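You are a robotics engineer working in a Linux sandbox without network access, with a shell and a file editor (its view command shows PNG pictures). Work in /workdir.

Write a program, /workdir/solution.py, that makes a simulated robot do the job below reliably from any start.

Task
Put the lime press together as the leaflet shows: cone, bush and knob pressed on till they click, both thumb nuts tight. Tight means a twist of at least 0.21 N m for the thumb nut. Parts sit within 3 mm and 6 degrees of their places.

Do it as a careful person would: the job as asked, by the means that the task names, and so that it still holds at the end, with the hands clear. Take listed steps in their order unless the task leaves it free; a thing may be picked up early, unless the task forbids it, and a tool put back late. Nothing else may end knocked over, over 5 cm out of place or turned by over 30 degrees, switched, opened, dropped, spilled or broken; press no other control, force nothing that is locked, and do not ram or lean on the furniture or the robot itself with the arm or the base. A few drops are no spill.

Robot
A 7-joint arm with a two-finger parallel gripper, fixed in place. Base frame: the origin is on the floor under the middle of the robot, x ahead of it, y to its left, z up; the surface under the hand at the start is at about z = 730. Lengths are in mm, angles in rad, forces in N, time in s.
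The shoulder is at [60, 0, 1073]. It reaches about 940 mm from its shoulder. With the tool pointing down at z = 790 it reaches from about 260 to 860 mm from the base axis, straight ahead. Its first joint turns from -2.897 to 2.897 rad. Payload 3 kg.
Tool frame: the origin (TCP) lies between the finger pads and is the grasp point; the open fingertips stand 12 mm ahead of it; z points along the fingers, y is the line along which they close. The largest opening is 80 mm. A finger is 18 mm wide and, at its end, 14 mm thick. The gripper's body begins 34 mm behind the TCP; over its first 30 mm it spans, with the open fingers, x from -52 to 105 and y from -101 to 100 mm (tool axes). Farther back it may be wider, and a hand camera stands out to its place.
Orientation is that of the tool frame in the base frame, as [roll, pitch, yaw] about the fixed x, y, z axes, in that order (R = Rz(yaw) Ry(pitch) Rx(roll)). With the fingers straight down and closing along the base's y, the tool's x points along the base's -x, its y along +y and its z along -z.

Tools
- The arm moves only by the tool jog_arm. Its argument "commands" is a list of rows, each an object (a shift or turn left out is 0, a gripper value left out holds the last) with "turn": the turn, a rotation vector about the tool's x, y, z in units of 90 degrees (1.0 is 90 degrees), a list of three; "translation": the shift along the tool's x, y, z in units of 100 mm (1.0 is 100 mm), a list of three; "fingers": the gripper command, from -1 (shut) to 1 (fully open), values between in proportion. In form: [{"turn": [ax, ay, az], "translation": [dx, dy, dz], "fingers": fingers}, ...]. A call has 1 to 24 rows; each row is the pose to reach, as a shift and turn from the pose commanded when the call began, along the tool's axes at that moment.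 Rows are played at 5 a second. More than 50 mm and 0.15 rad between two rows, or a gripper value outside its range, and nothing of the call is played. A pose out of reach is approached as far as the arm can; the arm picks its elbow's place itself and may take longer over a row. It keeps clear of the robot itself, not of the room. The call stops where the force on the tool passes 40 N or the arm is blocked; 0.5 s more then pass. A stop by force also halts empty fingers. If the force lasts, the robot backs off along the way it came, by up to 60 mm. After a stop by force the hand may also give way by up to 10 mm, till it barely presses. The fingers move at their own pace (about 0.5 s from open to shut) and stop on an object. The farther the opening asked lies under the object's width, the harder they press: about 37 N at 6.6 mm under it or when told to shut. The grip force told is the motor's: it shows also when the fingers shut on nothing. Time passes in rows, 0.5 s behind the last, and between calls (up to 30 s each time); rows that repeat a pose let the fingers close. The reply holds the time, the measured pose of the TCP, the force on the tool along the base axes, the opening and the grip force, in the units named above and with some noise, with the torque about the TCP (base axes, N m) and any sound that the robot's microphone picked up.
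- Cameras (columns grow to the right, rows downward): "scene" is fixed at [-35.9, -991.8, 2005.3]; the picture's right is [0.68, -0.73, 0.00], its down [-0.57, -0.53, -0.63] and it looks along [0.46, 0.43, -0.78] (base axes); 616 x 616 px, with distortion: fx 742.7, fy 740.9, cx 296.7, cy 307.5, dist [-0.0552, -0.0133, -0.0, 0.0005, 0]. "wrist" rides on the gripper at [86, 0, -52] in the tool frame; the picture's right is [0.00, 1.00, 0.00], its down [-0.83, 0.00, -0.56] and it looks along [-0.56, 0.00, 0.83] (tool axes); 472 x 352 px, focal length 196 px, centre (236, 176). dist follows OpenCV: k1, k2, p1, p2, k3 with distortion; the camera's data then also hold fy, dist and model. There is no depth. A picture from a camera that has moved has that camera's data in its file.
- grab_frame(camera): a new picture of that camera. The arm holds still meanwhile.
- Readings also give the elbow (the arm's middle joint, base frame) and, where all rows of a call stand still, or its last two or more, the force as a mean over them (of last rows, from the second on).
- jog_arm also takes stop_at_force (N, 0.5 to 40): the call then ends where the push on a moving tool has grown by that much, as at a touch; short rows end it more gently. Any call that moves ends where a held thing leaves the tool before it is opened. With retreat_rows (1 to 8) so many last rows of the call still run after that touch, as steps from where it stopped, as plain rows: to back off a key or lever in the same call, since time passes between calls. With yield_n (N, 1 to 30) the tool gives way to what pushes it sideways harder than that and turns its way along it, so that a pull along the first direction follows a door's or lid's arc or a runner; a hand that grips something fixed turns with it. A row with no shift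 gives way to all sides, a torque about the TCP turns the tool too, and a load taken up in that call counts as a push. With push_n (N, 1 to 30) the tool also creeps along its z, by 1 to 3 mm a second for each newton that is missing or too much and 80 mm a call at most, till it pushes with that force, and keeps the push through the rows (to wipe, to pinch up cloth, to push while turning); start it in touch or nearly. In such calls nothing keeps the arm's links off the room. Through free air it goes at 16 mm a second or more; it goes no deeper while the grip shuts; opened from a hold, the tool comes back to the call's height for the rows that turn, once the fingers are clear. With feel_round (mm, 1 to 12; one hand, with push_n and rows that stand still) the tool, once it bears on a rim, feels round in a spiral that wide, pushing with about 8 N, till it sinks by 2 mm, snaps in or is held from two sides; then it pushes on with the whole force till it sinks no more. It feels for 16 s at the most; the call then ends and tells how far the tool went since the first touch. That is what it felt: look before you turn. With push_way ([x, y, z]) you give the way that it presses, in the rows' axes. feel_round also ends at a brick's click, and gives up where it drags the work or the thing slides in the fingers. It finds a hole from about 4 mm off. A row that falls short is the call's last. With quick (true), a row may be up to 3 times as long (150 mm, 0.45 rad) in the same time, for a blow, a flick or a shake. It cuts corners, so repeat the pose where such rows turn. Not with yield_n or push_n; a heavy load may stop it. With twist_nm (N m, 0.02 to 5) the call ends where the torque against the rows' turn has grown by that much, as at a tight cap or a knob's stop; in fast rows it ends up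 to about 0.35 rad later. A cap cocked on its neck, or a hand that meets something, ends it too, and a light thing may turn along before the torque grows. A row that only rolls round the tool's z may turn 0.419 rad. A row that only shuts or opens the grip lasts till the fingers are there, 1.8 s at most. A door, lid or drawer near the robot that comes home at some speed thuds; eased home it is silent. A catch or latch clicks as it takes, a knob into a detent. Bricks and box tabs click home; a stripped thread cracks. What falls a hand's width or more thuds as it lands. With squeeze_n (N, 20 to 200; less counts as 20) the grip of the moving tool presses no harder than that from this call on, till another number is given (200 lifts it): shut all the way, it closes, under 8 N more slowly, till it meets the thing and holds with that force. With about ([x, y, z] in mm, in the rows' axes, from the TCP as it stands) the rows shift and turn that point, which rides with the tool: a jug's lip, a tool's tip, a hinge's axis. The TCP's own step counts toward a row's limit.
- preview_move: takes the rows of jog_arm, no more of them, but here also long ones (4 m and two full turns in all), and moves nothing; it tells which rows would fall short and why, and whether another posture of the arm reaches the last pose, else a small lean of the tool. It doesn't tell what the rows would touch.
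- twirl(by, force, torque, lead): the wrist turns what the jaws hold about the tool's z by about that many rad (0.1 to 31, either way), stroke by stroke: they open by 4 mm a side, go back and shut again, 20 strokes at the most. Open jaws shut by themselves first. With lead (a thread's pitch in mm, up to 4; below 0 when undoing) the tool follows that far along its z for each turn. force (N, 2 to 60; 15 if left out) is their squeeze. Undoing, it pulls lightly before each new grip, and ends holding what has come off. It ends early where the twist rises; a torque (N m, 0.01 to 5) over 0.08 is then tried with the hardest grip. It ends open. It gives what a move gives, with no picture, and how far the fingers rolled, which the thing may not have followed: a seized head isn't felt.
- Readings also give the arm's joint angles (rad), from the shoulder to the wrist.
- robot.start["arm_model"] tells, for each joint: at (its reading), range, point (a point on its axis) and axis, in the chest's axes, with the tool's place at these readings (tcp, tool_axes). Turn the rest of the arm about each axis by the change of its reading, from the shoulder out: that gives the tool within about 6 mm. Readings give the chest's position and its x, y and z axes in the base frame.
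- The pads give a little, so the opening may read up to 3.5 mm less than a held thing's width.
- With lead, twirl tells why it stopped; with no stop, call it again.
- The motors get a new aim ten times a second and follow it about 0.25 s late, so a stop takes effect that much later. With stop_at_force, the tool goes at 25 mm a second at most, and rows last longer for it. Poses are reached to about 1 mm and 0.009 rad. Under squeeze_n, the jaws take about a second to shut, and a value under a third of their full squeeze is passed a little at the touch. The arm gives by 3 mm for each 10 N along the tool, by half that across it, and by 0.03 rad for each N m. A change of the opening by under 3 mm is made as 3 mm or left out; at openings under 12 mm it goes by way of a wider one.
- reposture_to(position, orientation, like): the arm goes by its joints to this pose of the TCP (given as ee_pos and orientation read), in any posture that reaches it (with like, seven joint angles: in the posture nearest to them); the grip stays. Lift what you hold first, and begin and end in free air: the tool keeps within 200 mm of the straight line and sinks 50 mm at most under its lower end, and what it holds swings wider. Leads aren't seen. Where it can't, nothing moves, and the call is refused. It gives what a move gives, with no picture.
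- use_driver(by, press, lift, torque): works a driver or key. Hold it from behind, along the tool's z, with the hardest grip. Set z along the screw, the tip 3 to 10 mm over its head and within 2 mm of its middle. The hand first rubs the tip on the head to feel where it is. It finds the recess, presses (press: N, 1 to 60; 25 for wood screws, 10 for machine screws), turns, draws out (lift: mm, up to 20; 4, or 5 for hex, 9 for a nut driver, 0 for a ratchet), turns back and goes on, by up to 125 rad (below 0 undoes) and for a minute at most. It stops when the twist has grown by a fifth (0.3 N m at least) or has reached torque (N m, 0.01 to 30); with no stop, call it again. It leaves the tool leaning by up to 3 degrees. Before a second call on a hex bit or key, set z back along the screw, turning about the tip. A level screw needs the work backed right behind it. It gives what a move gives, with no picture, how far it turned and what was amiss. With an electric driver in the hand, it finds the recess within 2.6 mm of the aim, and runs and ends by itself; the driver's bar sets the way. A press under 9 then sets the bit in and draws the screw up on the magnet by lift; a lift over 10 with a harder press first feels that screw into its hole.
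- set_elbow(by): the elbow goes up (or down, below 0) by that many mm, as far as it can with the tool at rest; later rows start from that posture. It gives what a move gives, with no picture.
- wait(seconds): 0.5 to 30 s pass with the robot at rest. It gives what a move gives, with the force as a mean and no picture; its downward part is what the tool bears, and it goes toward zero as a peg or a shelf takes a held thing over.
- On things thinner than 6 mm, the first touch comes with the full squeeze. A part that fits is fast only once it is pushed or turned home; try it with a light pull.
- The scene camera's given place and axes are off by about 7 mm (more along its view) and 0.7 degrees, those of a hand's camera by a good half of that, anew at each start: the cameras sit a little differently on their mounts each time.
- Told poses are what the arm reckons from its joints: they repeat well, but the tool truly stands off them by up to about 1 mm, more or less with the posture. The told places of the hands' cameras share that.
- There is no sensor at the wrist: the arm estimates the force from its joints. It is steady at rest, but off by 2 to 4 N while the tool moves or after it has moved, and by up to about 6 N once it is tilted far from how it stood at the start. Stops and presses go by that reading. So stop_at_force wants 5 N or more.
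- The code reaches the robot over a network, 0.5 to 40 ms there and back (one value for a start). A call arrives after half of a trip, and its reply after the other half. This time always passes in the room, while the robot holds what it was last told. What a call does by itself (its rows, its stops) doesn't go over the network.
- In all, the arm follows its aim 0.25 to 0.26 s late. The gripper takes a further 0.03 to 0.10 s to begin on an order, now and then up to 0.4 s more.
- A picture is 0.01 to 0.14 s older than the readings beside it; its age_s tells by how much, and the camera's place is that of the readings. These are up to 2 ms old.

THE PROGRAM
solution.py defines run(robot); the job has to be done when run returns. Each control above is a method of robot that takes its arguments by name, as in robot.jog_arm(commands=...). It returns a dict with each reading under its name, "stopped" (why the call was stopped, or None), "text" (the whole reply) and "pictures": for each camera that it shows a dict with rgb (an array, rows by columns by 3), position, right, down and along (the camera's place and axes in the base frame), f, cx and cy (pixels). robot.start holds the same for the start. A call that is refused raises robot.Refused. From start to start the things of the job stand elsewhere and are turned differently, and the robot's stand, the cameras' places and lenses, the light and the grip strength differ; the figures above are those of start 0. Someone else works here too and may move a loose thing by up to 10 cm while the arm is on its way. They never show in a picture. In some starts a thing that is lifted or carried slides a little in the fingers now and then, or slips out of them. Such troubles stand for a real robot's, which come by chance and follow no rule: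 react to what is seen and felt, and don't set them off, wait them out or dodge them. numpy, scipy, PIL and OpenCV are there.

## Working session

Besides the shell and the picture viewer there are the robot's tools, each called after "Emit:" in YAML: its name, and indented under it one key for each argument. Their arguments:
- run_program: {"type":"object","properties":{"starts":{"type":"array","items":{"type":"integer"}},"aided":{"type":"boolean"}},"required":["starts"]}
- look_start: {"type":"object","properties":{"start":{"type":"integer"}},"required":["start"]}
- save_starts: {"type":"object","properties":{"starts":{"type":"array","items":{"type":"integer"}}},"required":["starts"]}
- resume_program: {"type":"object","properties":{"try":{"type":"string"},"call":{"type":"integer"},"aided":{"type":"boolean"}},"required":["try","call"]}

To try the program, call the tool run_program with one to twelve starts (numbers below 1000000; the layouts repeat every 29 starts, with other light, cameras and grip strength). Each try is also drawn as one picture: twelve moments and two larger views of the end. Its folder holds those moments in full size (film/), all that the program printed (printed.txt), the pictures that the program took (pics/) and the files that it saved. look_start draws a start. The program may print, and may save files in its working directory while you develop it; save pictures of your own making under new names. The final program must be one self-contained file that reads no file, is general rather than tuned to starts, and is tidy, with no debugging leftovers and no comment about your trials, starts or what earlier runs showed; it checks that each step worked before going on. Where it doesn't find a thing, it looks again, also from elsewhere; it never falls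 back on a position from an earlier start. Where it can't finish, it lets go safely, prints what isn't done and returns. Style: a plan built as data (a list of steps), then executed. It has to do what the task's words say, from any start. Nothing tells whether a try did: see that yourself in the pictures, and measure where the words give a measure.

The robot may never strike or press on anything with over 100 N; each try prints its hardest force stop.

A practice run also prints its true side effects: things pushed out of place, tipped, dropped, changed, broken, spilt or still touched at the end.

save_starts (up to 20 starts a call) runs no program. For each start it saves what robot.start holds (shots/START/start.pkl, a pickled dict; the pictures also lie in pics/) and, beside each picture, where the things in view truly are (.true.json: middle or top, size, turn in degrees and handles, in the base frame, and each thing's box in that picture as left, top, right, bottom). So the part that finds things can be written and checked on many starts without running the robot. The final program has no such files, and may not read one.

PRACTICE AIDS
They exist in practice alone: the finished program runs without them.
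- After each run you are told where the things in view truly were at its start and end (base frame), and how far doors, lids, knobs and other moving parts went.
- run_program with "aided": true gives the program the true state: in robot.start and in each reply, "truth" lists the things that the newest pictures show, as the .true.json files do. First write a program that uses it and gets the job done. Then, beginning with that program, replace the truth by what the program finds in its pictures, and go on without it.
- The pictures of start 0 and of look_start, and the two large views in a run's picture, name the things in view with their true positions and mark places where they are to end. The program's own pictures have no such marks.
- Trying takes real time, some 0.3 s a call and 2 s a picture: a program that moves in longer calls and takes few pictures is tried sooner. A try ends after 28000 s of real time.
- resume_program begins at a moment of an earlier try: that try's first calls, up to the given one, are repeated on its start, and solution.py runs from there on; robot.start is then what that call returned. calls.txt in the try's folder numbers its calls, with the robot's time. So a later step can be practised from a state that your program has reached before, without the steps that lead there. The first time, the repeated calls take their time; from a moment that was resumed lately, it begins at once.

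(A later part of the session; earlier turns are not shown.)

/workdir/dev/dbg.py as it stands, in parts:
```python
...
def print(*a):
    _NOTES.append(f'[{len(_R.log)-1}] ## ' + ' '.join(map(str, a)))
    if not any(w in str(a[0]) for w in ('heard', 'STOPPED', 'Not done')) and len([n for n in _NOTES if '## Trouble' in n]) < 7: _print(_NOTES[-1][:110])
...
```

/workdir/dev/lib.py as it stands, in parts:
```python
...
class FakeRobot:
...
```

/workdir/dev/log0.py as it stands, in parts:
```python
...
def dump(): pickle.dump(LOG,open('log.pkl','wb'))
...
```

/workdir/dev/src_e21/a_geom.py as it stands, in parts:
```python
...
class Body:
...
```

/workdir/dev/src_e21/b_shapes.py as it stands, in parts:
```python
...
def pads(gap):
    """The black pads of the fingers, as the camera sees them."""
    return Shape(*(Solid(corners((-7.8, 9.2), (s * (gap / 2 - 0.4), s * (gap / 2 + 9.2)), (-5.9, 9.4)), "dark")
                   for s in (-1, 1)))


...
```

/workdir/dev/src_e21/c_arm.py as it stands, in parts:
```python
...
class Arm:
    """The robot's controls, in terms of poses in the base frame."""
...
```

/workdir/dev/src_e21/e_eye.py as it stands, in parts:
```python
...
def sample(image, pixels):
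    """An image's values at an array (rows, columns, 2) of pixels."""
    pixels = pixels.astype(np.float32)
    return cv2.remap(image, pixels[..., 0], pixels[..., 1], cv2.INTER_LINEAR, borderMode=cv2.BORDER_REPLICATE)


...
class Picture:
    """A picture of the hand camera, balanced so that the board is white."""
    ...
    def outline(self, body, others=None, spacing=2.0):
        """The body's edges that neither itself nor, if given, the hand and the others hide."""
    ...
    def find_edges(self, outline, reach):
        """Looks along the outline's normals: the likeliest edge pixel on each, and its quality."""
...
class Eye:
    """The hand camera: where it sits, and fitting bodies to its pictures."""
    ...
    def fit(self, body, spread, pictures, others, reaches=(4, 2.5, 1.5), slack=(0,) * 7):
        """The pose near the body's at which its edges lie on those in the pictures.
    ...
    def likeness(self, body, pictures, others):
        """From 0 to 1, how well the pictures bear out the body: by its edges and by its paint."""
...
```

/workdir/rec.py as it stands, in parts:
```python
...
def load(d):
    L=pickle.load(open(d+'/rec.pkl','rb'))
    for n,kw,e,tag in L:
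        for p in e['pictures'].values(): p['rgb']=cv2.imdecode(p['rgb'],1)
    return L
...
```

Emit:
run_program:
  starts: [1096,1077,1079,1082,1083,1084,1085,1086,1087,1088,1089,1090]

```text
start 1096: the program ran to its end; ended at 968 s after 461 calls; force stops 0; side effects: none; picture: runs/076_start1096/film.png
truly, at the start (base frame, mm): steel juice cup middle [363.0, 826.0, 772.0], turned -128.0 degrees; pip sieve middle [271.0, 639.0, 754.0], turned -79.0 degrees; plunger middle [336.0, 712.0, 804.0], turned -24.0 degrees; cross bar middle [684.0, 352.0, 748.0], turned -177.0 degrees; ribbed cone middle [399.0, 454.0, 760.0], turned -42.0 degrees; guide bush middle [642.0, 188.0, 752.0], turned 10.0 degrees; thumb nut middle [433.0, 359.0, 750.0], turned -68.0 degrees; thumb nut middle [754.0, 263.0, 750.0], turned -52.0 degrees; push knob middle [411.0, 225.0, 745.0], turned 112.0 degrees; press stand middle [553.0, 482.0, 829.0], turned -45.0 degrees; white board middle [539.0, 468.0, 742.0], turned -45.0 degrees
truly, at the end (base frame, mm): steel juice cup middle [552.0, 482.0, 786.0], turned -158.0 degrees; pip sieve middle [552.0, 482.0, 820.0], turned -170.0 degrees; plunger middle [553.0, 482.0, 884.0], turned -55.0 degrees; cross bar middle [553.0, 482.0, 898.0], turned 134.0 degrees; guide bush middle [553.0, 482.0, 905.0], turned -66.0 degrees; thumb nut middle [600.0, 432.0, 912.0], turned -143.0 degrees; thumb nut middle [505.0, 530.0, 912.0], turned -49.0 degrees; push knob middle [553.0, 482.0, 952.0], turned -36.0 degrees
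[461] ## The lime press is put together.

start 1077: the program ran to its end; ended at 890 s after 416 calls; force stops 0; side effects: none; picture: runs/076_start1077/film.png
truly, at the start (base frame, mm): steel juice cup middle [509.0, 570.0, 772.0], turned -79.0 degrees; pip sieve middle [295.0, 637.0, 754.0], turned -69.0 degrees; plunger middle [388.0, 752.0, 804.0], turned 135.0 degrees; cross bar middle [755.0, 314.0, 748.0], turned 158.0 degrees; ribbed cone middle [412.0, 344.0, 760.0], turned -55.0 degrees; guide bush middle [713.0, 120.0, 752.0], turned 8.0 degrees; thumb nut middle [703.0, 239.0, 750.0], turned 45.0 degrees; thumb nut middle [847.0, 223.0, 750.0], turned 133.0 degrees; push knob middle [583.0, 213.0, 757.0], turned -99.0 degrees
truly, at the end (base frame, mm): steel juice cup middle [590.0, 446.0, 786.0], turned -50.0 degrees; pip sieve middle [590.0, 446.0, 820.0], turned -114.0 degrees; plunger middle [589.0, 448.0, 884.0], turned 89.0 degrees; cross bar middle [589.0, 447.0, 898.0], turned 135.0 degrees; guide bush middle [589.0, 447.0, 905.0], turned -37.0 degrees; thumb nut middle [637.0, 398.0, 912.0], turned 28.0 degrees; thumb nut middle [541.0, 495.0, 912.0], turned 103.0 degrees; push knob middle [589.0, 448.0, 952.0], turned -85.0 degrees
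[313] ## Trouble: the thumb nut slipped out of the fingers
[416] ## The lime press is put together.

start 1079: the program ran to its end; ended at 879 s after 398 calls; force stops 0; side effects: none; picture: runs/076_start1079/film.png
truly, at the start (base frame, mm): steel juice cup middle [802.0, -98.0, 772.0], turned 66.0 degrees; pip sieve middle [523.0, 193.0, 754.0], turned 116.0 degrees; plunger middle [754.0, 177.0, 804.0], turned 135.0 degrees; cross bar middle [706.0, -379.0, 748.0], turned -93.0 degrees; ribbed cone middle [523.0, -38.0, 760.0], turned -112.0 degrees; guide bush middle [597.0, -239.0, 752.0], turned 98.0 degrees; thumb nut middle [527.0, -320.0, 750.0], turned 17.0 degrees; thumb nut middle [690.0, -257.0, 750.0], turned 147.0 degrees; push knob middle [502.0, -210.0, 757.0], turned -155.0 degrees
truly, at the end (base frame, mm): steel juice cup middle [682.0, -51.0, 786.0], turned 65.0 degrees; pip sieve middle [682.0, -50.0, 820.0], turned 26.0 degrees; plunger middle [682.0, -50.0, 884.0], turned 120.0 degrees; cross bar middle [682.0, -50.0, 898.0], turned -90.0 degrees; guide bush middle [682.0, -50.0, 905.0], turned 38.0 degrees; thumb nut middle [681.0, 17.0, 912.0], turned 46.0 degrees; thumb nut middle [681.0, -119.0, 912.0], turned 120.0 degrees; push knob middle [682.0, -50.0, 952.0], turned -140.0 degrees
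[398] ## The lime press is put together.

start 1082: the program ran to its end; ended at 1081 s after 534 calls; force stops 0; side effects: none; picture: runs/076_start1082/film.png
truly, at the start (base frame, mm): steel juice cup middle [803.0, -150.0, 772.0], turned 176.0 degrees; pip sieve middle [611.0, 145.0, 754.0], turned 145.0 degrees; plunger middle [805.0, 171.0, 804.0], turned 36.0 degrees; cross bar middle [708.0, -267.0, 748.0], turned -179.0 degrees; ribbed cone middle [499.0, -38.0, 760.0], turned -134.0 degrees; guide bush middle [432.0, -251.0, 740.0], turned -137.0 degrees; thumb nut middle [541.0, -291.0, 750.0], turned -95.0 degrees; thumb nut middle [749.0, -526.0, 750.0], turned -131.0 degrees; push knob middle [590.0, -373.0, 757.0], turned -20.0 degrees
truly, at the end (base frame, mm): steel juice cup middle [682.0, -151.0, 786.0], turned 145.0 degrees; pip sieve middle [681.0, -151.0, 820.0], turned 99.0 degrees; plunger middle [683.0, -151.0, 884.0], turned -12.0 degrees; cross bar middle [682.0, -151.0, 898.0], turned 90.0 degrees; guide bush middle [682.0, -151.0, 905.0], turned 119.0 degrees; thumb nut middle [681.0, -218.0, 912.0], turned -111.0 degrees; thumb nut middle [682.0, -82.0, 912.0], turned 105.0 degrees; push knob middle [683.0, -151.0, 952.0], turned -5.0 degrees
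[534] ## The lime press is put together.

start 1083: the program ran to its end; ended at 990 s after 447 calls; force stops 0; side effects: none; picture: runs/076_start1083/film.png
truly, at the start (base frame, mm): steel juice cup middle [754.0, 109.0, 772.0], turned -54.0 degrees; pip sieve middle [486.0, 139.0, 754.0], turned 25.0 degrees; plunger middle [667.0, 307.0, 804.0], turned -50.0 degrees; cross bar middle [675.0, -365.0, 748.0], turned -176.0 degrees; ribbed cone middle [552.0, 0.0, 760.0], turned -58.0 degrees; guide bush middle [617.0, -459.0, 752.0], turned -153.0 degrees; thumb nut middle [545.0, -112.0, 750.0], turned -63.0 degrees; thumb nut middle [646.0, -304.0, 750.0], turned 134.0 degrees; push knob middle [581.0, -218.0, 757.0], turned -28.0 degrees; press stand middle [682.0, -50.0, 829.0], turned -90.0 degrees; white board middle [662.0, -50.0, 742.0], turned -90.0 degrees
truly, at the end (base frame, mm): steel juice cup middle [682.0, -51.0, 786.0], turned -116.0 degrees; pip sieve middle [682.0, -52.0, 820.0], turned -5.0 degrees; plunger middle [682.0, -51.0, 884.0], turned -79.0 degrees; cross bar middle [682.0, -51.0, 898.0], turned -90.0 degrees; guide bush middle [682.0, -51.0, 905.0], turned 116.0 degrees; thumb nut middle [681.0, -118.0, 912.0], turned -73.0 degrees; thumb nut middle [682.0, 18.0, 912.0], turned 154.0 degrees; push knob middle [682.0, -51.0, 952.0], turned -24.0 degrees
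[401] ## Trouble: the knob slipped out of the fingers
[447] ## The lime press is put together.

start 1084: the program ran to its end; ended at 937 s after 433 calls; force stops 0; side effects: none; picture: runs/076_start1084/film.png
truly, at the start (base frame, mm): steel juice cup middle [790.0, 152.0, 772.0], turned -18.0 degrees; pip sieve middle [562.0, 312.0, 754.0], turned -61.0 degrees; plunger middle [761.0, 304.0, 804.0], turned 95.0 degrees; cross bar middle [685.0, -341.0, 748.0], turned 64.0 degrees; ribbed cone middle [511.0, 59.0, 760.0], turned -178.0 degrees; guide bush middle [540.0, -298.0, 752.0], turned -115.0 degrees; thumb nut middle [576.0, 16.0, 750.0], turned -3.0 degrees; thumb nut middle [816.0, -329.0, 750.0], turned 75.0 degrees; push knob middle [528.0, -365.0, 757.0], turned -75.0 degrees
truly, at the end (base frame, mm): steel juice cup middle [682.0, -51.0, 786.0], turned -78.0 degrees; pip sieve middle [683.0, -51.0, 820.0], turned -61.0 degrees; plunger middle [682.0, -51.0, 884.0], turned 65.0 degrees; cross bar middle [682.0, -51.0, 898.0], turned 90.0 degrees; guide bush middle [682.0, -51.0, 905.0], turned -44.0 degrees; thumb nut middle [681.0, -119.0, 912.0], turned -49.0 degrees; thumb nut middle [682.0, 17.0, 912.0], turned -10.0 degrees; push knob middle [682.0, -51.0, 952.0], turned -45.0 degrees
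[196] ## Trouble: the bush slipped out of the fingers
[433] ## The lime press is put together.

start 1085: the program ran to its end; ended at 1000 s after 459 calls; force stops 0; side effects: none; picture: runs/076_start1085/film.png
truly, at the start (base frame, mm): steel juice cup middle [683.0, 98.0, 772.0], turned 93.0 degrees; pip sieve middle [504.0, 101.0, 754.0], turned 97.0 degrees; plunger middle [714.0, 285.0, 804.0], turned -2.0 degrees; cross bar middle [685.0, -446.0, 748.0], turned 154.0 degrees; ribbed cone middle [576.0, 227.0, 760.0], turned -54.0 degrees; guide bush middle [531.0, -171.0, 752.0], turned -171.0 degrees; thumb nut middle [538.0, -234.0, 750.0], turned 6.0 degrees; thumb nut middle [803.0, -233.0, 750.0], turned 179.0 degrees; push knob middle [504.0, -408.0, 757.0], turned -104.0 degrees; press stand middle [682.0, -100.0, 829.0], turned -90.0 degrees; white board middle [662.0, -100.0, 742.0], turned -90.0 degrees
truly, at the end (base frame, mm): steel juice cup middle [681.0, -101.0, 786.0], turned 108.0 degrees; pip sieve middle [681.0, -101.0, 820.0], turned 53.0 degrees; plunger middle [681.0, -101.0, 884.0], turned -47.0 degrees; cross bar middle [681.0, -101.0, 898.0], turned -90.0 degrees; guide bush middle [681.0, -101.0, 905.0], turned -171.0 degrees; thumb nut middle [681.0, -32.0, 912.0], turned 39.0 degrees; thumb nut middle [681.0, -168.0, 912.0], turned 137.0 degrees; push knob middle [681.0, -101.0, 952.0], turned -74.0 degrees
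[459] ## The lime press is put together.

start 1086: the program ran to its end; ended at 862 s after 388 calls; force stops 0; side effects: none; picture: runs/076_start1086/film.png
truly, at the start (base frame, mm): steel juice cup middle [698.0, 226.0, 772.0], turned 148.0 degrees; pip sieve middle [488.0, 30.0, 754.0], turned -144.0 degrees; plunger middle [682.0, 360.0, 804.0], turned 157.0 degrees; cross bar middle [723.0, -197.0, 748.0], turned -32.0 degrees; ribbed cone middle [615.0, 254.0, 760.0], turned -25.0 degrees; guide bush middle [544.0, -124.0, 752.0], turned 105.0 degrees; thumb nut middle [620.0, 119.0, 750.0], turned -54.0 degrees; thumb nut middle [704.0, -348.0, 750.0], turned -168.0 degrees; push knob middle [567.0, -315.0, 757.0], turned -115.0 degrees; press stand middle [682.0, 0.0, 829.0], turned -90.0 degrees; white board middle [662.0, 0.0, 742.0], turned -90.0 degrees
truly, at the end (base frame, mm): steel juice cup middle [682.0, -1.0, 786.0], turned 148.0 degrees; pip sieve middle [682.0, 0.0, 820.0], turned -144.0 degrees; plunger middle [682.0, 0.0, 884.0], turned 128.0 degrees; cross bar middle [682.0, 0.0, 898.0], turned -90.0 degrees; guide bush middle [682.0, 0.0, 905.0], turned -164.0 degrees; thumb nut middle [682.0, -68.0, 912.0], turned -101.0 degrees; thumb nut middle [681.0, 68.0, 912.0], turned 178.0 degrees; push knob middle [682.0, 0.0, 952.0], turned -85.0 degrees
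[388] ## The lime press is put together.

start 1087: the program ran to its end; ended at 1070 s after 506 calls; force stops 0; side effects: none; picture: runs/076_start1087/film.png
truly, at the start (base frame, mm): steel juice cup middle [471.0, 593.0, 772.0], turned 30.0 degrees; pip sieve middle [366.0, 447.0, 754.0], turned -128.0 degrees; plunger middle [500.0, 679.0, 804.0], turned 25.0 degrees; cross bar middle [795.0, 264.0, 748.0], turned 178.0 degrees; ribbed cone middle [269.0, 591.0, 760.0], turned -91.0 degrees; guide bush middle [728.0, 117.0, 752.0], turned 101.0 degrees; thumb nut middle [565.0, 336.0, 750.0], turned -24.0 degrees; thumb nut middle [679.0, 440.0, 750.0], turned 113.0 degrees; push knob middle [595.0, 191.0, 757.0], turned -13.0 degrees
truly, at the end (base frame, mm): steel juice cup middle [553.0, 483.0, 786.0], turned 30.0 degrees; pip sieve middle [553.0, 483.0, 820.0], turned -127.0 degrees; plunger middle [553.0, 483.0, 884.0], turned 10.0 degrees; cross bar middle [553.0, 483.0, 898.0], turned 135.0 degrees; guide bush middle [553.0, 483.0, 905.0], turned 89.0 degrees; thumb nut middle [505.0, 531.0, 912.0], turned -37.0 degrees; thumb nut middle [601.0, 434.0, 912.0], turned 96.0 degrees; push knob middle [553.0, 483.0, 952.0], turned 18.0 degrees
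[40] ## Trouble: the fingers met something on the way to the cup
[226] ## Trouble: the cross bar slipped out of the fingers
[506] ## The lime press is put together.

start 1088: the program ran to its end; ended at 892 s after 412 calls; force stops 0; side effects: none; picture: runs/076_start1088/film.png
truly, at the start (base frame, mm): steel juice cup middle [785.0, 207.0, 772.0], turned 74.0 degrees; pip sieve middle [622.0, 152.0, 754.0], turned -15.0 degrees; plunger middle [710.0, 254.0, 804.0], turned 5.0 degrees; cross bar middle [774.0, -261.0, 748.0], turned 61.0 degrees; ribbed cone middle [554.0, 25.0, 760.0], turned -3.0 degrees; guide bush middle [584.0, -109.0, 752.0], turned -88.0 degrees; thumb nut middle [471.0, 153.0, 743.0], turned 103.0 degrees; thumb nut middle [675.0, -206.0, 750.0], turned 64.0 degrees; push knob middle [527.0, -362.0, 757.0], turned 124.0 degrees
truly, at the end (base frame, mm): steel juice cup middle [682.0, 0.0, 786.0], turned 28.0 degrees; pip sieve middle [682.0, -1.0, 820.0], turned -60.0 degrees; plunger middle [683.0, -1.0, 884.0], turned -9.0 degrees; cross bar middle [682.0, -1.0, 898.0], turned 90.0 degrees; guide bush middle [682.0, -1.0, 905.0], turned -58.0 degrees; thumb nut middle [681.0, 68.0, 912.0], turned -74.0 degrees; thumb nut middle [682.0, -68.0, 912.0], turned 47.0 degrees; push knob middle [683.0, -1.0, 952.0], turned 169.0 degrees
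[412] ## The lime press is put together.

start 1089: the program ran to its end; ended at 935 s after 416 calls; force stops 0; side effects: none; picture: runs/076_start1089/film.png
truly, at the start (base frame, mm): steel juice cup middle [514.0, 660.0, 772.0], turned 32.0 degrees; pip sieve middle [256.0, 588.0, 754.0], turned 106.0 degrees; plunger middle [329.0, 790.0, 804.0], turned 150.0 degrees; cross bar middle [743.0, 415.0, 748.0], turned -44.0 degrees; ribbed cone middle [385.0, 454.0, 760.0], turned -52.0 degrees; guide bush middle [698.0, 122.0, 752.0], turned -88.0 degrees; thumb nut middle [628.0, 156.0, 750.0], turned -29.0 degrees; thumb nut middle [698.0, 347.0, 750.0], turned 140.0 degrees; push knob middle [716.0, 185.0, 757.0], turned -137.0 degrees; press stand middle [553.0, 482.0, 829.0], turned -45.0 degrees; white board middle [539.0, 468.0, 742.0], turned -45.0 degrees
truly, at the end (base frame, mm): steel juice cup middle [553.0, 483.0, 786.0], turned -28.0 degrees; pip sieve middle [553.0, 484.0, 820.0], turned 150.0 degrees; plunger middle [554.0, 483.0, 884.0], turned 134.0 degrees; cross bar middle [554.0, 482.0, 898.0], turned -46.0 degrees; guide bush middle [554.0, 482.0, 905.0], turned -163.0 degrees; thumb nut middle [506.0, 531.0, 912.0], turned -27.0 degrees; thumb nut middle [601.0, 434.0, 912.0], turned 52.0 degrees; push knob middle [554.0, 483.0, 952.0], turned -108.0 degrees
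[416] ## The lime press is put together.

start 1090: the program ran to its end; ended at 897 s after 420 calls; force stops 0; side effects: none; picture: runs/076_start1090/film.png
truly, at the start (base frame, mm): steel juice cup middle [676.0, 165.0, 772.0], turned -167.0 degrees; pip sieve middle [528.0, 115.0, 754.0], turned 107.0 degrees; plunger middle [806.0, 58.0, 804.0], turned 105.0 degrees; cross bar middle [714.0, -244.0, 748.0], turned -87.0 degrees; ribbed cone middle [530.0, 25.0, 760.0], turned 99.0 degrees; guide bush middle [533.0, -322.0, 752.0], turned -153.0 degrees; thumb nut middle [595.0, -129.0, 750.0], turned 25.0 degrees; thumb nut middle [682.0, -396.0, 750.0], turned 13.0 degrees; push knob middle [554.0, -440.0, 757.0], turned -172.0 degrees; press stand middle [682.0, -50.0, 829.0], turned -90.0 degrees; white board middle [662.0, -50.0, 742.0], turned -90.0 degrees
truly, at the end (base frame, mm): steel juice cup middle [683.0, -51.0, 786.0], turned -153.0 degrees; pip sieve middle [683.0, -52.0, 820.0], turned 151.0 degrees; plunger middle [683.0, -51.0, 884.0], turned 120.0 degrees; cross bar middle [682.0, -51.0, 898.0], turned -91.0 degrees; guide bush middle [682.0, -51.0, 905.0], turned 176.0 degrees; thumb nut middle [681.0, -118.0, 912.0], turned -6.0 degrees; thumb nut middle [683.0, 18.0, 912.0], turned -7.0 degrees; push knob middle [683.0, -51.0, 952.0], turned -127.0 degrees
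[173] ## Trouble: the cross bar isn't where it was
[420] ## The lime press is put together.
```

```bash
cd /workdir; cat dg.py | head -40; ./dg.py 076 | cut -c1-190 | head -70
```

```text
#!/usr/bin/env python3
import sys,glob,re
for d in sorted(glob.glob(f'/workdir/runs/{sys.argv[1]}*')):
    try: N=open(d+'/notes.txt').read().split('\n')
    except Exception: continue
    print('==',d[14:],N[-2]); ins=[]
    for l in N:
        t=l.split('] ',1)[-1]; w=t.split()
        if not w: continue
        show=False
        if w[0]=='##': show='heard snap' not in t and 'put together' not in t
        elif w[0] in('grip','review','track','stock','stage','draw','drawn','pushed'): show=True
        elif w[0]=='insert': show=float(re.search(r'short by (\S+)',t)[1])>2.5
        elif w[0] in('inspect','find'):
            m=re.match(r'\S+ (.*?) (\d\.\d+) \[(.*?)\] t(\d+) \(true \[(.*?)\] t(\S+)\)',t)
            if m:
                e=sum((float(a)-float(b))**2 for a,b in zip(m[3].split(),m[5].split(',')))**.5
                show=float(m[2])<.42 or e>(3 if w[0]=='inspect' else 8) or abs(float(m[4])-float(m[6]))>12
            else: show=float(re.search(r' (\d\.\d+) ',t+' ')[1])<.42 if re.search(r' (\d\.\d+) ',t+' ') else True
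        elif w[0]=='hover': show=float(w[1])<.4
        elif w[0]=='mate': show=float(w[1])<.35
        elif w[0]=='sits':
            a,b=map(float,re.search(r'\[(.*?)\]',t)[1].split()); show=a<.4 or a<.8*b
        elif w[0]=='proof': show='torque' not in t
        elif w[0]=='after': show='False' in t
        elif w[0] in('Traceback',): show=True
        if show: print('  ',re.sub(r'\s+',' ',l)[:int(sys.argv[2]) if sys.argv[2:] else 170])
== 076_start1077 cpu 148 pics 102 calls 417
   [77] grip [0.51 0.44 0.51 0.51] [-1.06 0.16 21.59 -0.11] [-0.58 0.19 21.05 0. ]
   [138] stage [313.18 553.08 847.2 ] cost 0.46 tilt 0
   [186] grip [0.14 0.48 0.54 0.54] [-0.32 0.02 12.78 0. ] [-0.05 0.03 17.58 -0.42]
   [253] insert [-0.45 0.43] short by 4.1 [-1.2, -0.6, 2.3]
   [254] pushed 0.2 [-6.1, -4.0, 8.8]
   [270] proof None [-0.18, 0.17, -0.09] 28.9
   [275] proof None [-0.09, -0.01, -0.18] 29.3
   [310] grip [0.28 0.47 0.53 0.53 0. ] [ 3.68 0. 15.87 13.87] [ 4.25 -0.07 18.45 14.39]
   [311] stage [355.53 511.3 762.05] cost 1.01 tilt 0
   [313] ## [313] STOPPED reposture_to: the held thing left the tool; the commanded pose is now the measured one F=[-6.2, 12.0, 3.0] p=[657.4, 297.4, 962.8]
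   [313] ## [313] heard thud in reposture_to
   [313] ## Trouble: the thumb nut slipped out of the fingers
   [323] stock 0.63 0.63 [0.22 0.04]
   [342] insert [ 0.15 -0.2 ] short by 4.1 [-2.0, -3.4, 8.3]
   [343] pushed 0.4 [-3.8, -1.0, 6.3]
   [359] proof None [0.16, 0.18, -0.05] 29.3
   [399] insert [1.4 0.37] short by 6.3 [0.9, -1.6, 0.5]
   [400] pushed 0.6 [-1.5, -2.0, 0.8]
== 076_start1079 cpu 83 pics 94 calls 399
   [45] stage [622.43 280.48 788.6 ] cost 2.0 tilt 0
   [98] grip [0.52 0.45 0.52 0.52] [-1.06 0.22 21.77 0.23] [-0.57 0.13 21.5 -0.23]
   [190] grip [0.64 0.57 0.65 0.65] [-1.24 0.03 12.87 0. ] [-1.28 0.04 13.1 -0.42]
   [220] insert [-0.31 1.27] short by 8.1 [-0.7, -1.5, 0.0]
   [221] pushed 0.1 [-2.2, -1.9, 7.2]
   [257] insert [-0.29 0.1 ] short by 4.5 [-0.5, -1.6, 1.5]
   [258] pushed 0.1 [-6.3, -2.7, 7.5]
   [274] proof None [0.21, -0.1, -0.13] 28.7
   [279] proof None [-0.01, 0.12, -0.11] 29.0
   [301] track [0.67 0.67] [-0.67 -1.06] 0.18 rough [-0.9 -1.21] [682.3 -50.58]
   [335] proof None [0.06, 0.22, -0.09] 29.0
   [340] proof None [-0.02, 0.14, -0.08] 29.0
== 076_start1082 cpu 113 pics 117 calls 535
   [47] stage [652.86 28.79 788.7 ] cost 1.87 tilt 0
   [67] grip [0.48 0.45 0.5 0.5 0.04 0.06] [-0.2 0. 45.97 -0.17] [-1.65 -0.01 46.8 -1.25]
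   [167] stage [622.55 149.69 847.2 ] cost 0.5 tilt 0
   [209] draw [ -0. -120. 0.] [ 0.2 -0.62 -2.28] [0.1, 0.4, -0.1]
   [211] drawn [-1.4, 4.0, 9.7] [ 734.8 -381.5 768.3] None
   [261] stage [528.48 55.75 761.37] cost 5.88 tilt 98
   [289] grip [0.44 0.67 0.76 0.4 ] [ 8.31 0. 16.83 35.17] [ 8.75 0.03 17.44 35.17]
   [290] stage [530.11 57.36 762.03] cost 0.29 tilt 0
   [356] insert [-0.14 0.1 ] short by 4.3 [-1.8, -0.2, 1.1]
   [357] pushed 0.1 [-5.5, 2.5, 7.5]
   [373] proof None [-0.15, -0.32, 0.11] 29.2
   [378] proof None [-0.3, -0.46, 0.07] 29.2
   [400] track [0.72 0.72] [-0.93 -0.78] -0.53 rough [-1.16 -0.87] [ 681.84 -151.1 ]
   [416] hover 0.39 [ 0.59 -0.32 0. ] cost 3.5 lean 42
   [422] stage [562.12 62.03 759.3 ] cost 1.1 tilt 0
   [454] insert [-0.04 0.89] short by 5.4 [-1.8, -0.4, 0.0]
   [455] pushed 0.8 [-6.5, -1.4, 8.6]
   [471] proof None [-0.17, -0.08, -0.05] 29.2
   [476] proof None [-0.19, -0.25, 0.07] 29.2
   [517] insert [ 0.69 -0.65] short by 6.6 [-1.0, 0.4, 1.3]
   [518] pushed -0.4 [-2.9, 0.8, 9.3]
   [524] sits knob [0.61 0.83] 1.6 [ 683.3 -151.3 952.6] t1
== 076_start1083 cpu 95 pics 106 calls 448
   [80] insert [-0.36 -0.9 ] short by 7.9 [-1.1, 0.2, 1.1]
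   [81] pushed 7.7 [-0.2, 0.1, 7.6]
   [83] mate 0.31 [-0.84 -1.82]
   [85] insert [-0.76 -1.36] short by 7.9 [-0.7, 0.5, 0.7]
   [86] pushed 7.7 [-2.3, 0.5, 7.8]
   [88] mate 0.34 [-0.28 -1.92]
   [211] stage [562.5 160.59 765. ] cost 1.08 tilt 0
   [268] grip [0.56 0.59 0.66 0.04 0.04] [ 0.52 0. 14.58 0.23] [ 0.55 0.01 13.55 -0.19]
   [274] insert [-0.01 1.21] short by 5.3 [-0.8, 0.4, 2.0]
   [275] pushed 0.9 [-3.9, 0.1, 6.8]
   [296] proof None [-0.11, 0.16, 0.31] 28.9
   [301] proof None [-0.06, 0.13, 0.2] 29.2
   [323] track [0.71 0.72] [-0.37 -1.19] -0.18 rough [-0.4 -1.26] [681.81 -50.8 ]
   [335] grip [0.69 0.65 0.73 0.03 0.03] [-0.05 0. 14.69 0. ] [ 0.07 -0.01 14.1 -0.5 ]
```

Emit:
save_starts:
  starts: [2000,2001,2002,2003,2004,2005,2006,2007,2008,2009,2010,2011,2012,2013,2014,2015,2016,2017,2018,2019]

```text
shots/2000: start.pkl, pics/000_scene.true.json, pics/000_wrist.true.json
shots/2001: start.pkl, pics/000_scene.true.json, pics/000_wrist.true.json
shots/2002: start.pkl, pics/000_scene.true.json, pics/000_wrist.true.json
shots/2003: start.pkl, pics/000_scene.true.json, pics/000_wrist.true.json
shots/2004: start.pkl, pics/000_scene.true.json, pics/000_wrist.true.json
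shots/2005: start.pkl, pics/000_scene.true.json, pics/000_wrist.true.json
shots/2006: start.pkl, pics/000_scene.true.json, pics/000_wrist.true.json
shots/2007: start.pkl, pics/000_scene.true.json, pics/000_wrist.true.json
shots/2008: start.pkl, pics/000_scene.true.json, pics/000_wrist.true.json
shots/2009: start.pkl, pics/000_scene.true.json, pics/000_wrist.true.json
shots/2010: start.pkl, pics/000_scene.true.json, pics/000_wrist.true.json
shots/2011: start.pkl, pics/000_scene.true.json, pics/000_wrist.true.json
shots/2012: start.pkl, pics/000_scene.true.json, pics/000_wrist.true.json
shots/2013: start.pkl, pics/000_scene.true.json, pics/000_wrist.true.json
shots/2014: start.pkl, pics/000_scene.true.json, pics/000_wrist.true.json
shots/2015: start.pkl, pics/000_scene.true.json, pics/000_wrist.true.json
shots/2016: start.pkl, pics/000_scene.true.json, pics/000_wrist.true.json
shots/2017: start.pkl, pics/000_scene.true.json, pics/000_wrist.true.json
shots/2018: start.pkl, pics/000_scene.true.json, pics/000_wrist.true.json
shots/2019: start.pkl, pics/000_scene.true.json, pics/000_wrist.true.json
```

Emit:
save_starts:
  starts: [2020,2021,2022,2023,2024,2025,2026,2027,2028,2029,2030,2031,2032,2033,2034,2035,2036,2037,2038,2039]

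```text
shots/2020: start.pkl, pics/000_scene.true.json, pics/000_wrist.true.json
shots/2021: start.pkl, pics/000_scene.true.json, pics/000_wrist.true.json
shots/2022: start.pkl, pics/000_scene.true.json, pics/000_wrist.true.json
shots/2023: start.pkl, pics/000_scene.true.json, pics/000_wrist.true.json
shots/2024: start.pkl, pics/000_scene.true.json, pics/000_wrist.true.json
shots/2025: start.pkl, pics/000_scene.true.json, pics/000_wrist.true.json
shots/2026: start.pkl, pics/000_scene.true.json, pics/000_wrist.true.json
shots/2027: start.pkl, pics/000_scene.true.json, pics/000_wrist.true.json
shots/2028: start.pkl, pics/000_scene.true.json, pics/000_wrist.true.json
shots/2029: start.pkl, pics/000_scene.true.json, pics/000_wrist.true.json
shots/2030: start.pkl, pics/000_scene.true.json, pics/000_wrist.true.json
shots/2031: start.pkl, pics/000_scene.true.json, pics/000_wrist.true.json
shots/2032: start.pkl, pics/000_scene.true.json, pics/000_wrist.true.json
shots/2033: start.pkl, pics/000_scene.true.json, pics/000_wrist.true.json
shots/2034: start.pkl, pics/000_scene.true.json, pics/000_wrist.true.json
shots/2035: start.pkl, pics/000_scene.true.json, pics/000_wrist.true.json
shots/2036: start.pkl, pics/000_scene.true.json, pics/000_wrist.true.json
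shots/2037: start.pkl, pics/000_scene.true.json, pics/000_wrist.true.json
shots/2038: start.pkl, pics/000_scene.true.json, pics/000_wrist.true.json
shots/2039: start.pkl, pics/000_scene.true.json, pics/000_wrist.true.json
```

Emit:
save_starts:
  starts: [2040,2041,2042,2043,2044,2045,2046,2047,2048,2049,2050,2051,2052,2053,2054,2055,2056,2057,2058,2059]

```text
shots/2040: start.pkl, pics/000_scene.true.json, pics/000_wrist.true.json
shots/2041: start.pkl, pics/000_scene.true.json, pics/000_wrist.true.json
shots/2042: start.pkl, pics/000_scene.true.json, pics/000_wrist.true.json
shots/2043: start.pkl, pics/000_scene.true.json, pics/000_wrist.true.json
shots/2044: start.pkl, pics/000_scene.true.json, pics/000_wrist.true.json
shots/2045: start.pkl, pics/000_scene.true.json, pics/000_wrist.true.json
shots/2046: start.pkl, pics/000_scene.true.json, pics/000_wrist.true.json
shots/2047: start.pkl, pics/000_scene.true.json, pics/000_wrist.true.json
shots/2048: start.pkl, pics/000_scene.true.json, pics/000_wrist.true.json
shots/2049: start.pkl, pics/000_scene.true.json, pics/000_wrist.true.json
shots/2050: start.pkl, pics/000_scene.true.json, pics/000_wrist.true.json
shots/2051: start.pkl, pics/000_scene.true.json, pics/000_wrist.true.json
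shots/2052: start.pkl, pics/000_scene.true.json, pics/000_wrist.true.json
shots/2053: start.pkl, pics/000_scene.true.json, pics/000_wrist.true.json
shots/2054: start.pkl, pics/000_scene.true.json, pics/000_wrist.true.json
shots/2055: start.pkl, pics/000_scene.true.json, pics/000_wrist.true.json
shots/2056: start.pkl, pics/000_scene.true.json, pics/000_wrist.true.json
shots/2057: start.pkl, pics/000_scene.true.json, pics/000_wrist.true.json
shots/2058: start.pkl, pics/000_scene.true.json, pics/000_wrist.true.json
shots/2059: start.pkl, pics/000_scene.true.json, pics/000_wrist.true.json
```

Emit:
save_starts:
  starts: [2060,2061,2062,2063,2064,2065,2066,2067,2068,2069,2070,2071,2072,2073,2074,2075,2076,2077,2078,2079]

```text
shots/2060: start.pkl, pics/000_scene.true.json, pics/000_wrist.true.json
shots/2061: start.pkl, pics/000_scene.true.json, pics/000_wrist.true.json
shots/2062: start.pkl, pics/000_scene.true.json, pics/000_wrist.true.json
shots/2063: start.pkl, pics/000_scene.true.json, pics/000_wrist.true.json
shots/2064: start.pkl, pics/000_scene.true.json, pics/000_wrist.true.json
shots/2065: start.pkl, pics/000_scene.true.json, pics/000_wrist.true.json
shots/2066: start.pkl, pics/000_scene.true.json, pics/000_wrist.true.json
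shots/2067: start.pkl, pics/000_scene.true.json, pics/000_wrist.true.json
shots/2068: start.pkl, pics/000_scene.true.json, pics/000_wrist.true.json
shots/2069: start.pkl, pics/000_scene.true.json, pics/000_wrist.true.json
shots/2070: start.pkl, pics/000_scene.true.json, pics/000_wrist.true.json
shots/2071: start.pkl, pics/000_scene.true.json, pics/000_wrist.true.json
shots/2072: start.pkl, pics/000_scene.true.json, pics/000_wrist.true.json
shots/2073: start.pkl, pics/000_scene.true.json, pics/000_wrist.true.json
shots/2074: start.pkl, pics/000_scene.true.json, pics/000_wrist.true.json
shots/2075: start.pkl, pics/000_scene.true.json, pics/000_wrist.true.json
shots/2076: start.pkl, pics/000_scene.true.json, pics/000_wrist.true.json
shots/2077: start.pkl, pics/000_scene.true.json, pics/000_wrist.true.json
shots/2078: start.pkl, pics/000_scene.true.json, pics/000_wrist.true.json
shots/2079: start.pkl, pics/000_scene.true.json, pics/000_wrist.true.json
```

Emit:
save_starts:
  starts: [2080,2081,2082,2083,2084,2085,2086,2087,2088,2089,2090,2091,2092,2093,2094,2095,2096,2097,2098,2099]

```text
shots/2080: start.pkl, pics/000_scene.true.json, pics/000_wrist.true.json
shots/2081: start.pkl, pics/000_scene.true.json, pics/000_wrist.true.json
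shots/2082: start.pkl, pics/000_scene.true.json, pics/000_wrist.true.json
shots/2083: start.pkl, pics/000_scene.true.json, pics/000_wrist.true.json
shots/2084: start.pkl, pics/000_scene.true.json, pics/000_wrist.true.json
shots/2085: start.pkl, pics/000_scene.true.json, pics/000_wrist.true.json
shots/2086: start.pkl, pics/000_scene.true.json, pics/000_wrist.true.json
shots/2087: start.pkl, pics/000_scene.true.json, pics/000_wrist.true.json
shots/2088: start.pkl, pics/000_scene.true.json, pics/000_wrist.true.json
shots/2089: start.pkl, pics/000_scene.true.json, pics/000_wrist.true.json
shots/2090: start.pkl, pics/000_scene.true.json, pics/000_wrist.true.json
shots/2091: start.pkl, pics/000_scene.true.json, pics/000_wrist.true.json
shots/2092: start.pkl, pics/000_scene.true.json, pics/000_wrist.true.json
shots/2093: start.pkl, pics/000_scene.true.json, pics/000_wrist.true.json
shots/2094: start.pkl, pics/000_scene.true.json, pics/000_wrist.true.json
shots/2095: start.pkl, pics/000_scene.true.json, pics/000_wrist.true.json
shots/2096: start.pkl, pics/000_scene.true.json, pics/000_wrist.true.json
shots/2097: start.pkl, pics/000_scene.true.json, pics/000_wrist.true.json
shots/2098: start.pkl, pics/000_scene.true.json, pics/000_wrist.true.json
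shots/2099: start.pkl, pics/000_scene.true.json, pics/000_wrist.true.json
```

Emit:
save_starts:
  starts: [2100,2101,2102,2103,2104,2105,2106,2107,2108,2109,2110,2111,2112,2113,2114,2115,2116,2117,2118,2119]

```text
shots/2100: start.pkl, pics/000_scene.true.json, pics/000_wrist.true.json
shots/2101: start.pkl, pics/000_scene.true.json, pics/000_wrist.true.json
shots/2102: start.pkl, pics/000_scene.true.json, pics/000_wrist.true.json
shots/2103: start.pkl, pics/000_scene.true.json, pics/000_wrist.true.json
shots/2104: start.pkl, pics/000_scene.true.json, pics/000_wrist.true.json
shots/2105: start.pkl, pics/000_scene.true.json, pics/000_wrist.true.json
shots/2106: start.pkl, pics/000_scene.true.json, pics/000_wrist.true.json
shots/2107: start.pkl, pics/000_scene.true.json, pics/000_wrist.true.json
shots/2108: start.pkl, pics/000_scene.true.json, pics/000_wrist.true.json
shots/2109: start.pkl, pics/000_scene.true.json, pics/000_wrist.true.json
shots/2110: start.pkl, pics/000_scene.true.json, pics/000_wrist.true.json
shots/2111: start.pkl, pics/000_scene.true.json, pics/000_wrist.true.json
shots/2112: start.pkl, pics/000_scene.true.json, pics/000_wrist.true.json
shots/2113: start.pkl, pics/000_scene.true.json, pics/000_wrist.true.json
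shots/2114: start.pkl, pics/000_scene.true.json, pics/000_wrist.true.json
shots/2115: start.pkl, pics/000_scene.true.json, pics/000_wrist.true.json
shots/2116: start.pkl, pics/000_scene.true.json, pics/000_wrist.true.json
shots/2117: start.pkl, pics/000_scene.true.json, pics/000_wrist.true.json
shots/2118: start.pkl, pics/000_scene.true.json, pics/000_wrist.true.json
shots/2119: start.pkl, pics/000_scene.true.json, pics/000_wrist.true.json
```

Emit:
save_starts:
  starts: [2120,2121,2122,2123,2124,2125,2126,2127,2128,2129,2130,2131,2132,2133,2134,2135,2136,2137,2138,2139]

```text
shots/2120: start.pkl, pics/000_scene.true.json, pics/000_wrist.true.json
shots/2121: start.pkl, pics/000_scene.true.json, pics/000_wrist.true.json
shots/2122: start.pkl, pics/000_scene.true.json, pics/000_wrist.true.json
shots/2123: start.pkl, pics/000_scene.true.json, pics/000_wrist.true.json
shots/2124: start.pkl, pics/000_scene.true.json, pics/000_wrist.true.json
shots/2125: start.pkl, pics/000_scene.true.json, pics/000_wrist.true.json
shots/2126: start.pkl, pics/000_scene.true.json, pics/000_wrist.true.json
shots/2127: start.pkl, pics/000_scene.true.json, pics/000_wrist.true.json
shots/2128: start.pkl, pics/000_scene.true.json, pics/000_wrist.true.json
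shots/2129: start.pkl, pics/000_scene.true.json, pics/000_wrist.true.json
shots/2130: start.pkl, pics/000_scene.true.json, pics/000_wrist.true.json
shots/2131: start.pkl, pics/000_scene.true.json, pics/000_wrist.true.json
shots/2132: start.pkl, pics/000_scene.true.json, pics/000_wrist.true.json
shots/2133: start.pkl, pics/000_scene.true.json, pics/000_wrist.true.json
shots/2134: start.pkl, pics/000_scene.true.json, pics/000_wrist.true.json
shots/2135: start.pkl, pics/000_scene.true.json, pics/000_wrist.true.json
shots/2136: start.pkl, pics/000_scene.true.json, pics/000_wrist.true.json
shots/2137: start.pkl, pics/000_scene.true.json, pics/000_wrist.true.json
shots/2138: start.pkl, pics/000_scene.true.json, pics/000_wrist.true.json
shots/2139: start.pkl, pics/000_scene.true.json, pics/000_wrist.true.json
```

```bash
cd /workdir; cat > /tmp/t84.py <<'EOF'
exec(open('/workdir/dev/lib.py').read())
rows=[]
for s in range(2000,2140):
    st=pickle.load(open(f'shots/{s}/start.pkl','rb')); arm=Arm(FakeRobot(st)); eye=Eye(arm); shot=st['pictures']['wrist']; p=Picture(shot,eye,80); p.hand=np.eye(4)
    eye.fit(Body(pads(80),np.eye(4)),np.zeros(6),[p],None,(16,12,8,5,3,2,1.5),slack=(5,5,5,0.003,0.003,0.003,0))
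    l=eye.likeness(Body(pads(80),np.eye(4)),[p],[])
    o=p.outline(Body(pads(80),np.eye(4))); e,q=p.find_edges(o,2); steps=np.arange(-5,5.1,.5); v=sample(p.colour,e[:,None]+steps[:,None]*o.normals[:,None]).mean(2)
    amp=v[:,-1]-v[:,0]; ok=amp>0.4; blur=np.median(amp[ok]/np.diff(v[ok],axis=1).max(1)*.5) if ok.sum()>3 else np.nan
    rgb=shot['rgb'].astype(float)+1; light=rgb.mean(2); b=light>=np.median(light); cast=np.median(rgb[b]/light[b,None],axis=0)
    rows.append((s,*(eye.mount-eye.told_mount)[:3,3],l,p.grain*1000,blur,np.percentile(light,85),(rgb.max(2)>254).mean(),cast[0]-cast[2],cast[1]-1,shot['f']))
R=np.array(rows); pickle.dump(R,open('/tmp/cams.pkl','wb'))
for k,n in enumerate('dx dy dz like grain blur light clip rb g f'.split(),1):
    o=np.argsort(R[:,k]); o=o[~np.isnan(R[o,k])]; print(n,'med %.2f'%np.nanmedian(R[:,k]),'low',[(int(R[i,0]),round(float(R[i,k]),2)) for i in o[:3]],'high',[(int(R[i,0]),round(float(R[i,k]),2)) for i in o[-3:]])
EOF
python3 /tmp/t84.py
```

```text
dx med -0.52 low [(2051, -8.48), (2138, -8.12), (2077, -7.06)] high [(2042, 6.75), (2119, 7.28), (2017, 7.91)]
dy med 0.14 low [(2021, -7.18), (2068, -6.24), (2118, -5.94)] high [(2115, 4.81), (2003, 5.83), (2084, 6.18)]
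dz med 0.24 low [(2082, -10.9), (2139, -8.41), (2037, -8.39)] high [(2047, 7.38), (2075, 8.13), (2048, 9.1)]
like med 0.45 low [(2125, 0.05), (2106, 0.34), (2020, 0.36)] high [(2014, 0.56), (2071, 0.56), (2116, 0.58)]
grain med 5.03 low [(2040, 2.64), (2070, 2.85), (2029, 2.88)] high [(2006, 9.79), (2100, 9.86), (2053, 9.92)]
blur med 1.67 low [(2107, 0.98), (2080, 1.02), (2129, 1.04)] high [(2078, 2.66), (2044, 2.7), (2062, 2.83)]
light med 98.33 low [(2099, 69.0), (2053, 72.67), (2019, 78.0)] high [(2050, 126.33), (2076, 130.33), (2106, 130.67)]
clip med 0.00 low [(2000, 0.0), (2001, 0.0), (2002, 0.0)] high [(2137, 0.0), (2079, 0.0), (2050, 0.0)]
rb med -0.14 low [(2075, -0.3), (2007, -0.27), (2108, -0.26)] high [(2127, -0.03), (2038, -0.02), (2061, 0.18)]
g med -0.03 low [(2061, -0.07), (2138, -0.06), (2070, -0.06)] high [(2023, -0.0), (2083, -0.0), (2099, 0.0)]
f med 196.30 low [(2000, 196.3), (2001, 196.3), (2002, 196.3)] high [(2137, 196.3), (2138, 196.3), (2139, 196.3)]
```

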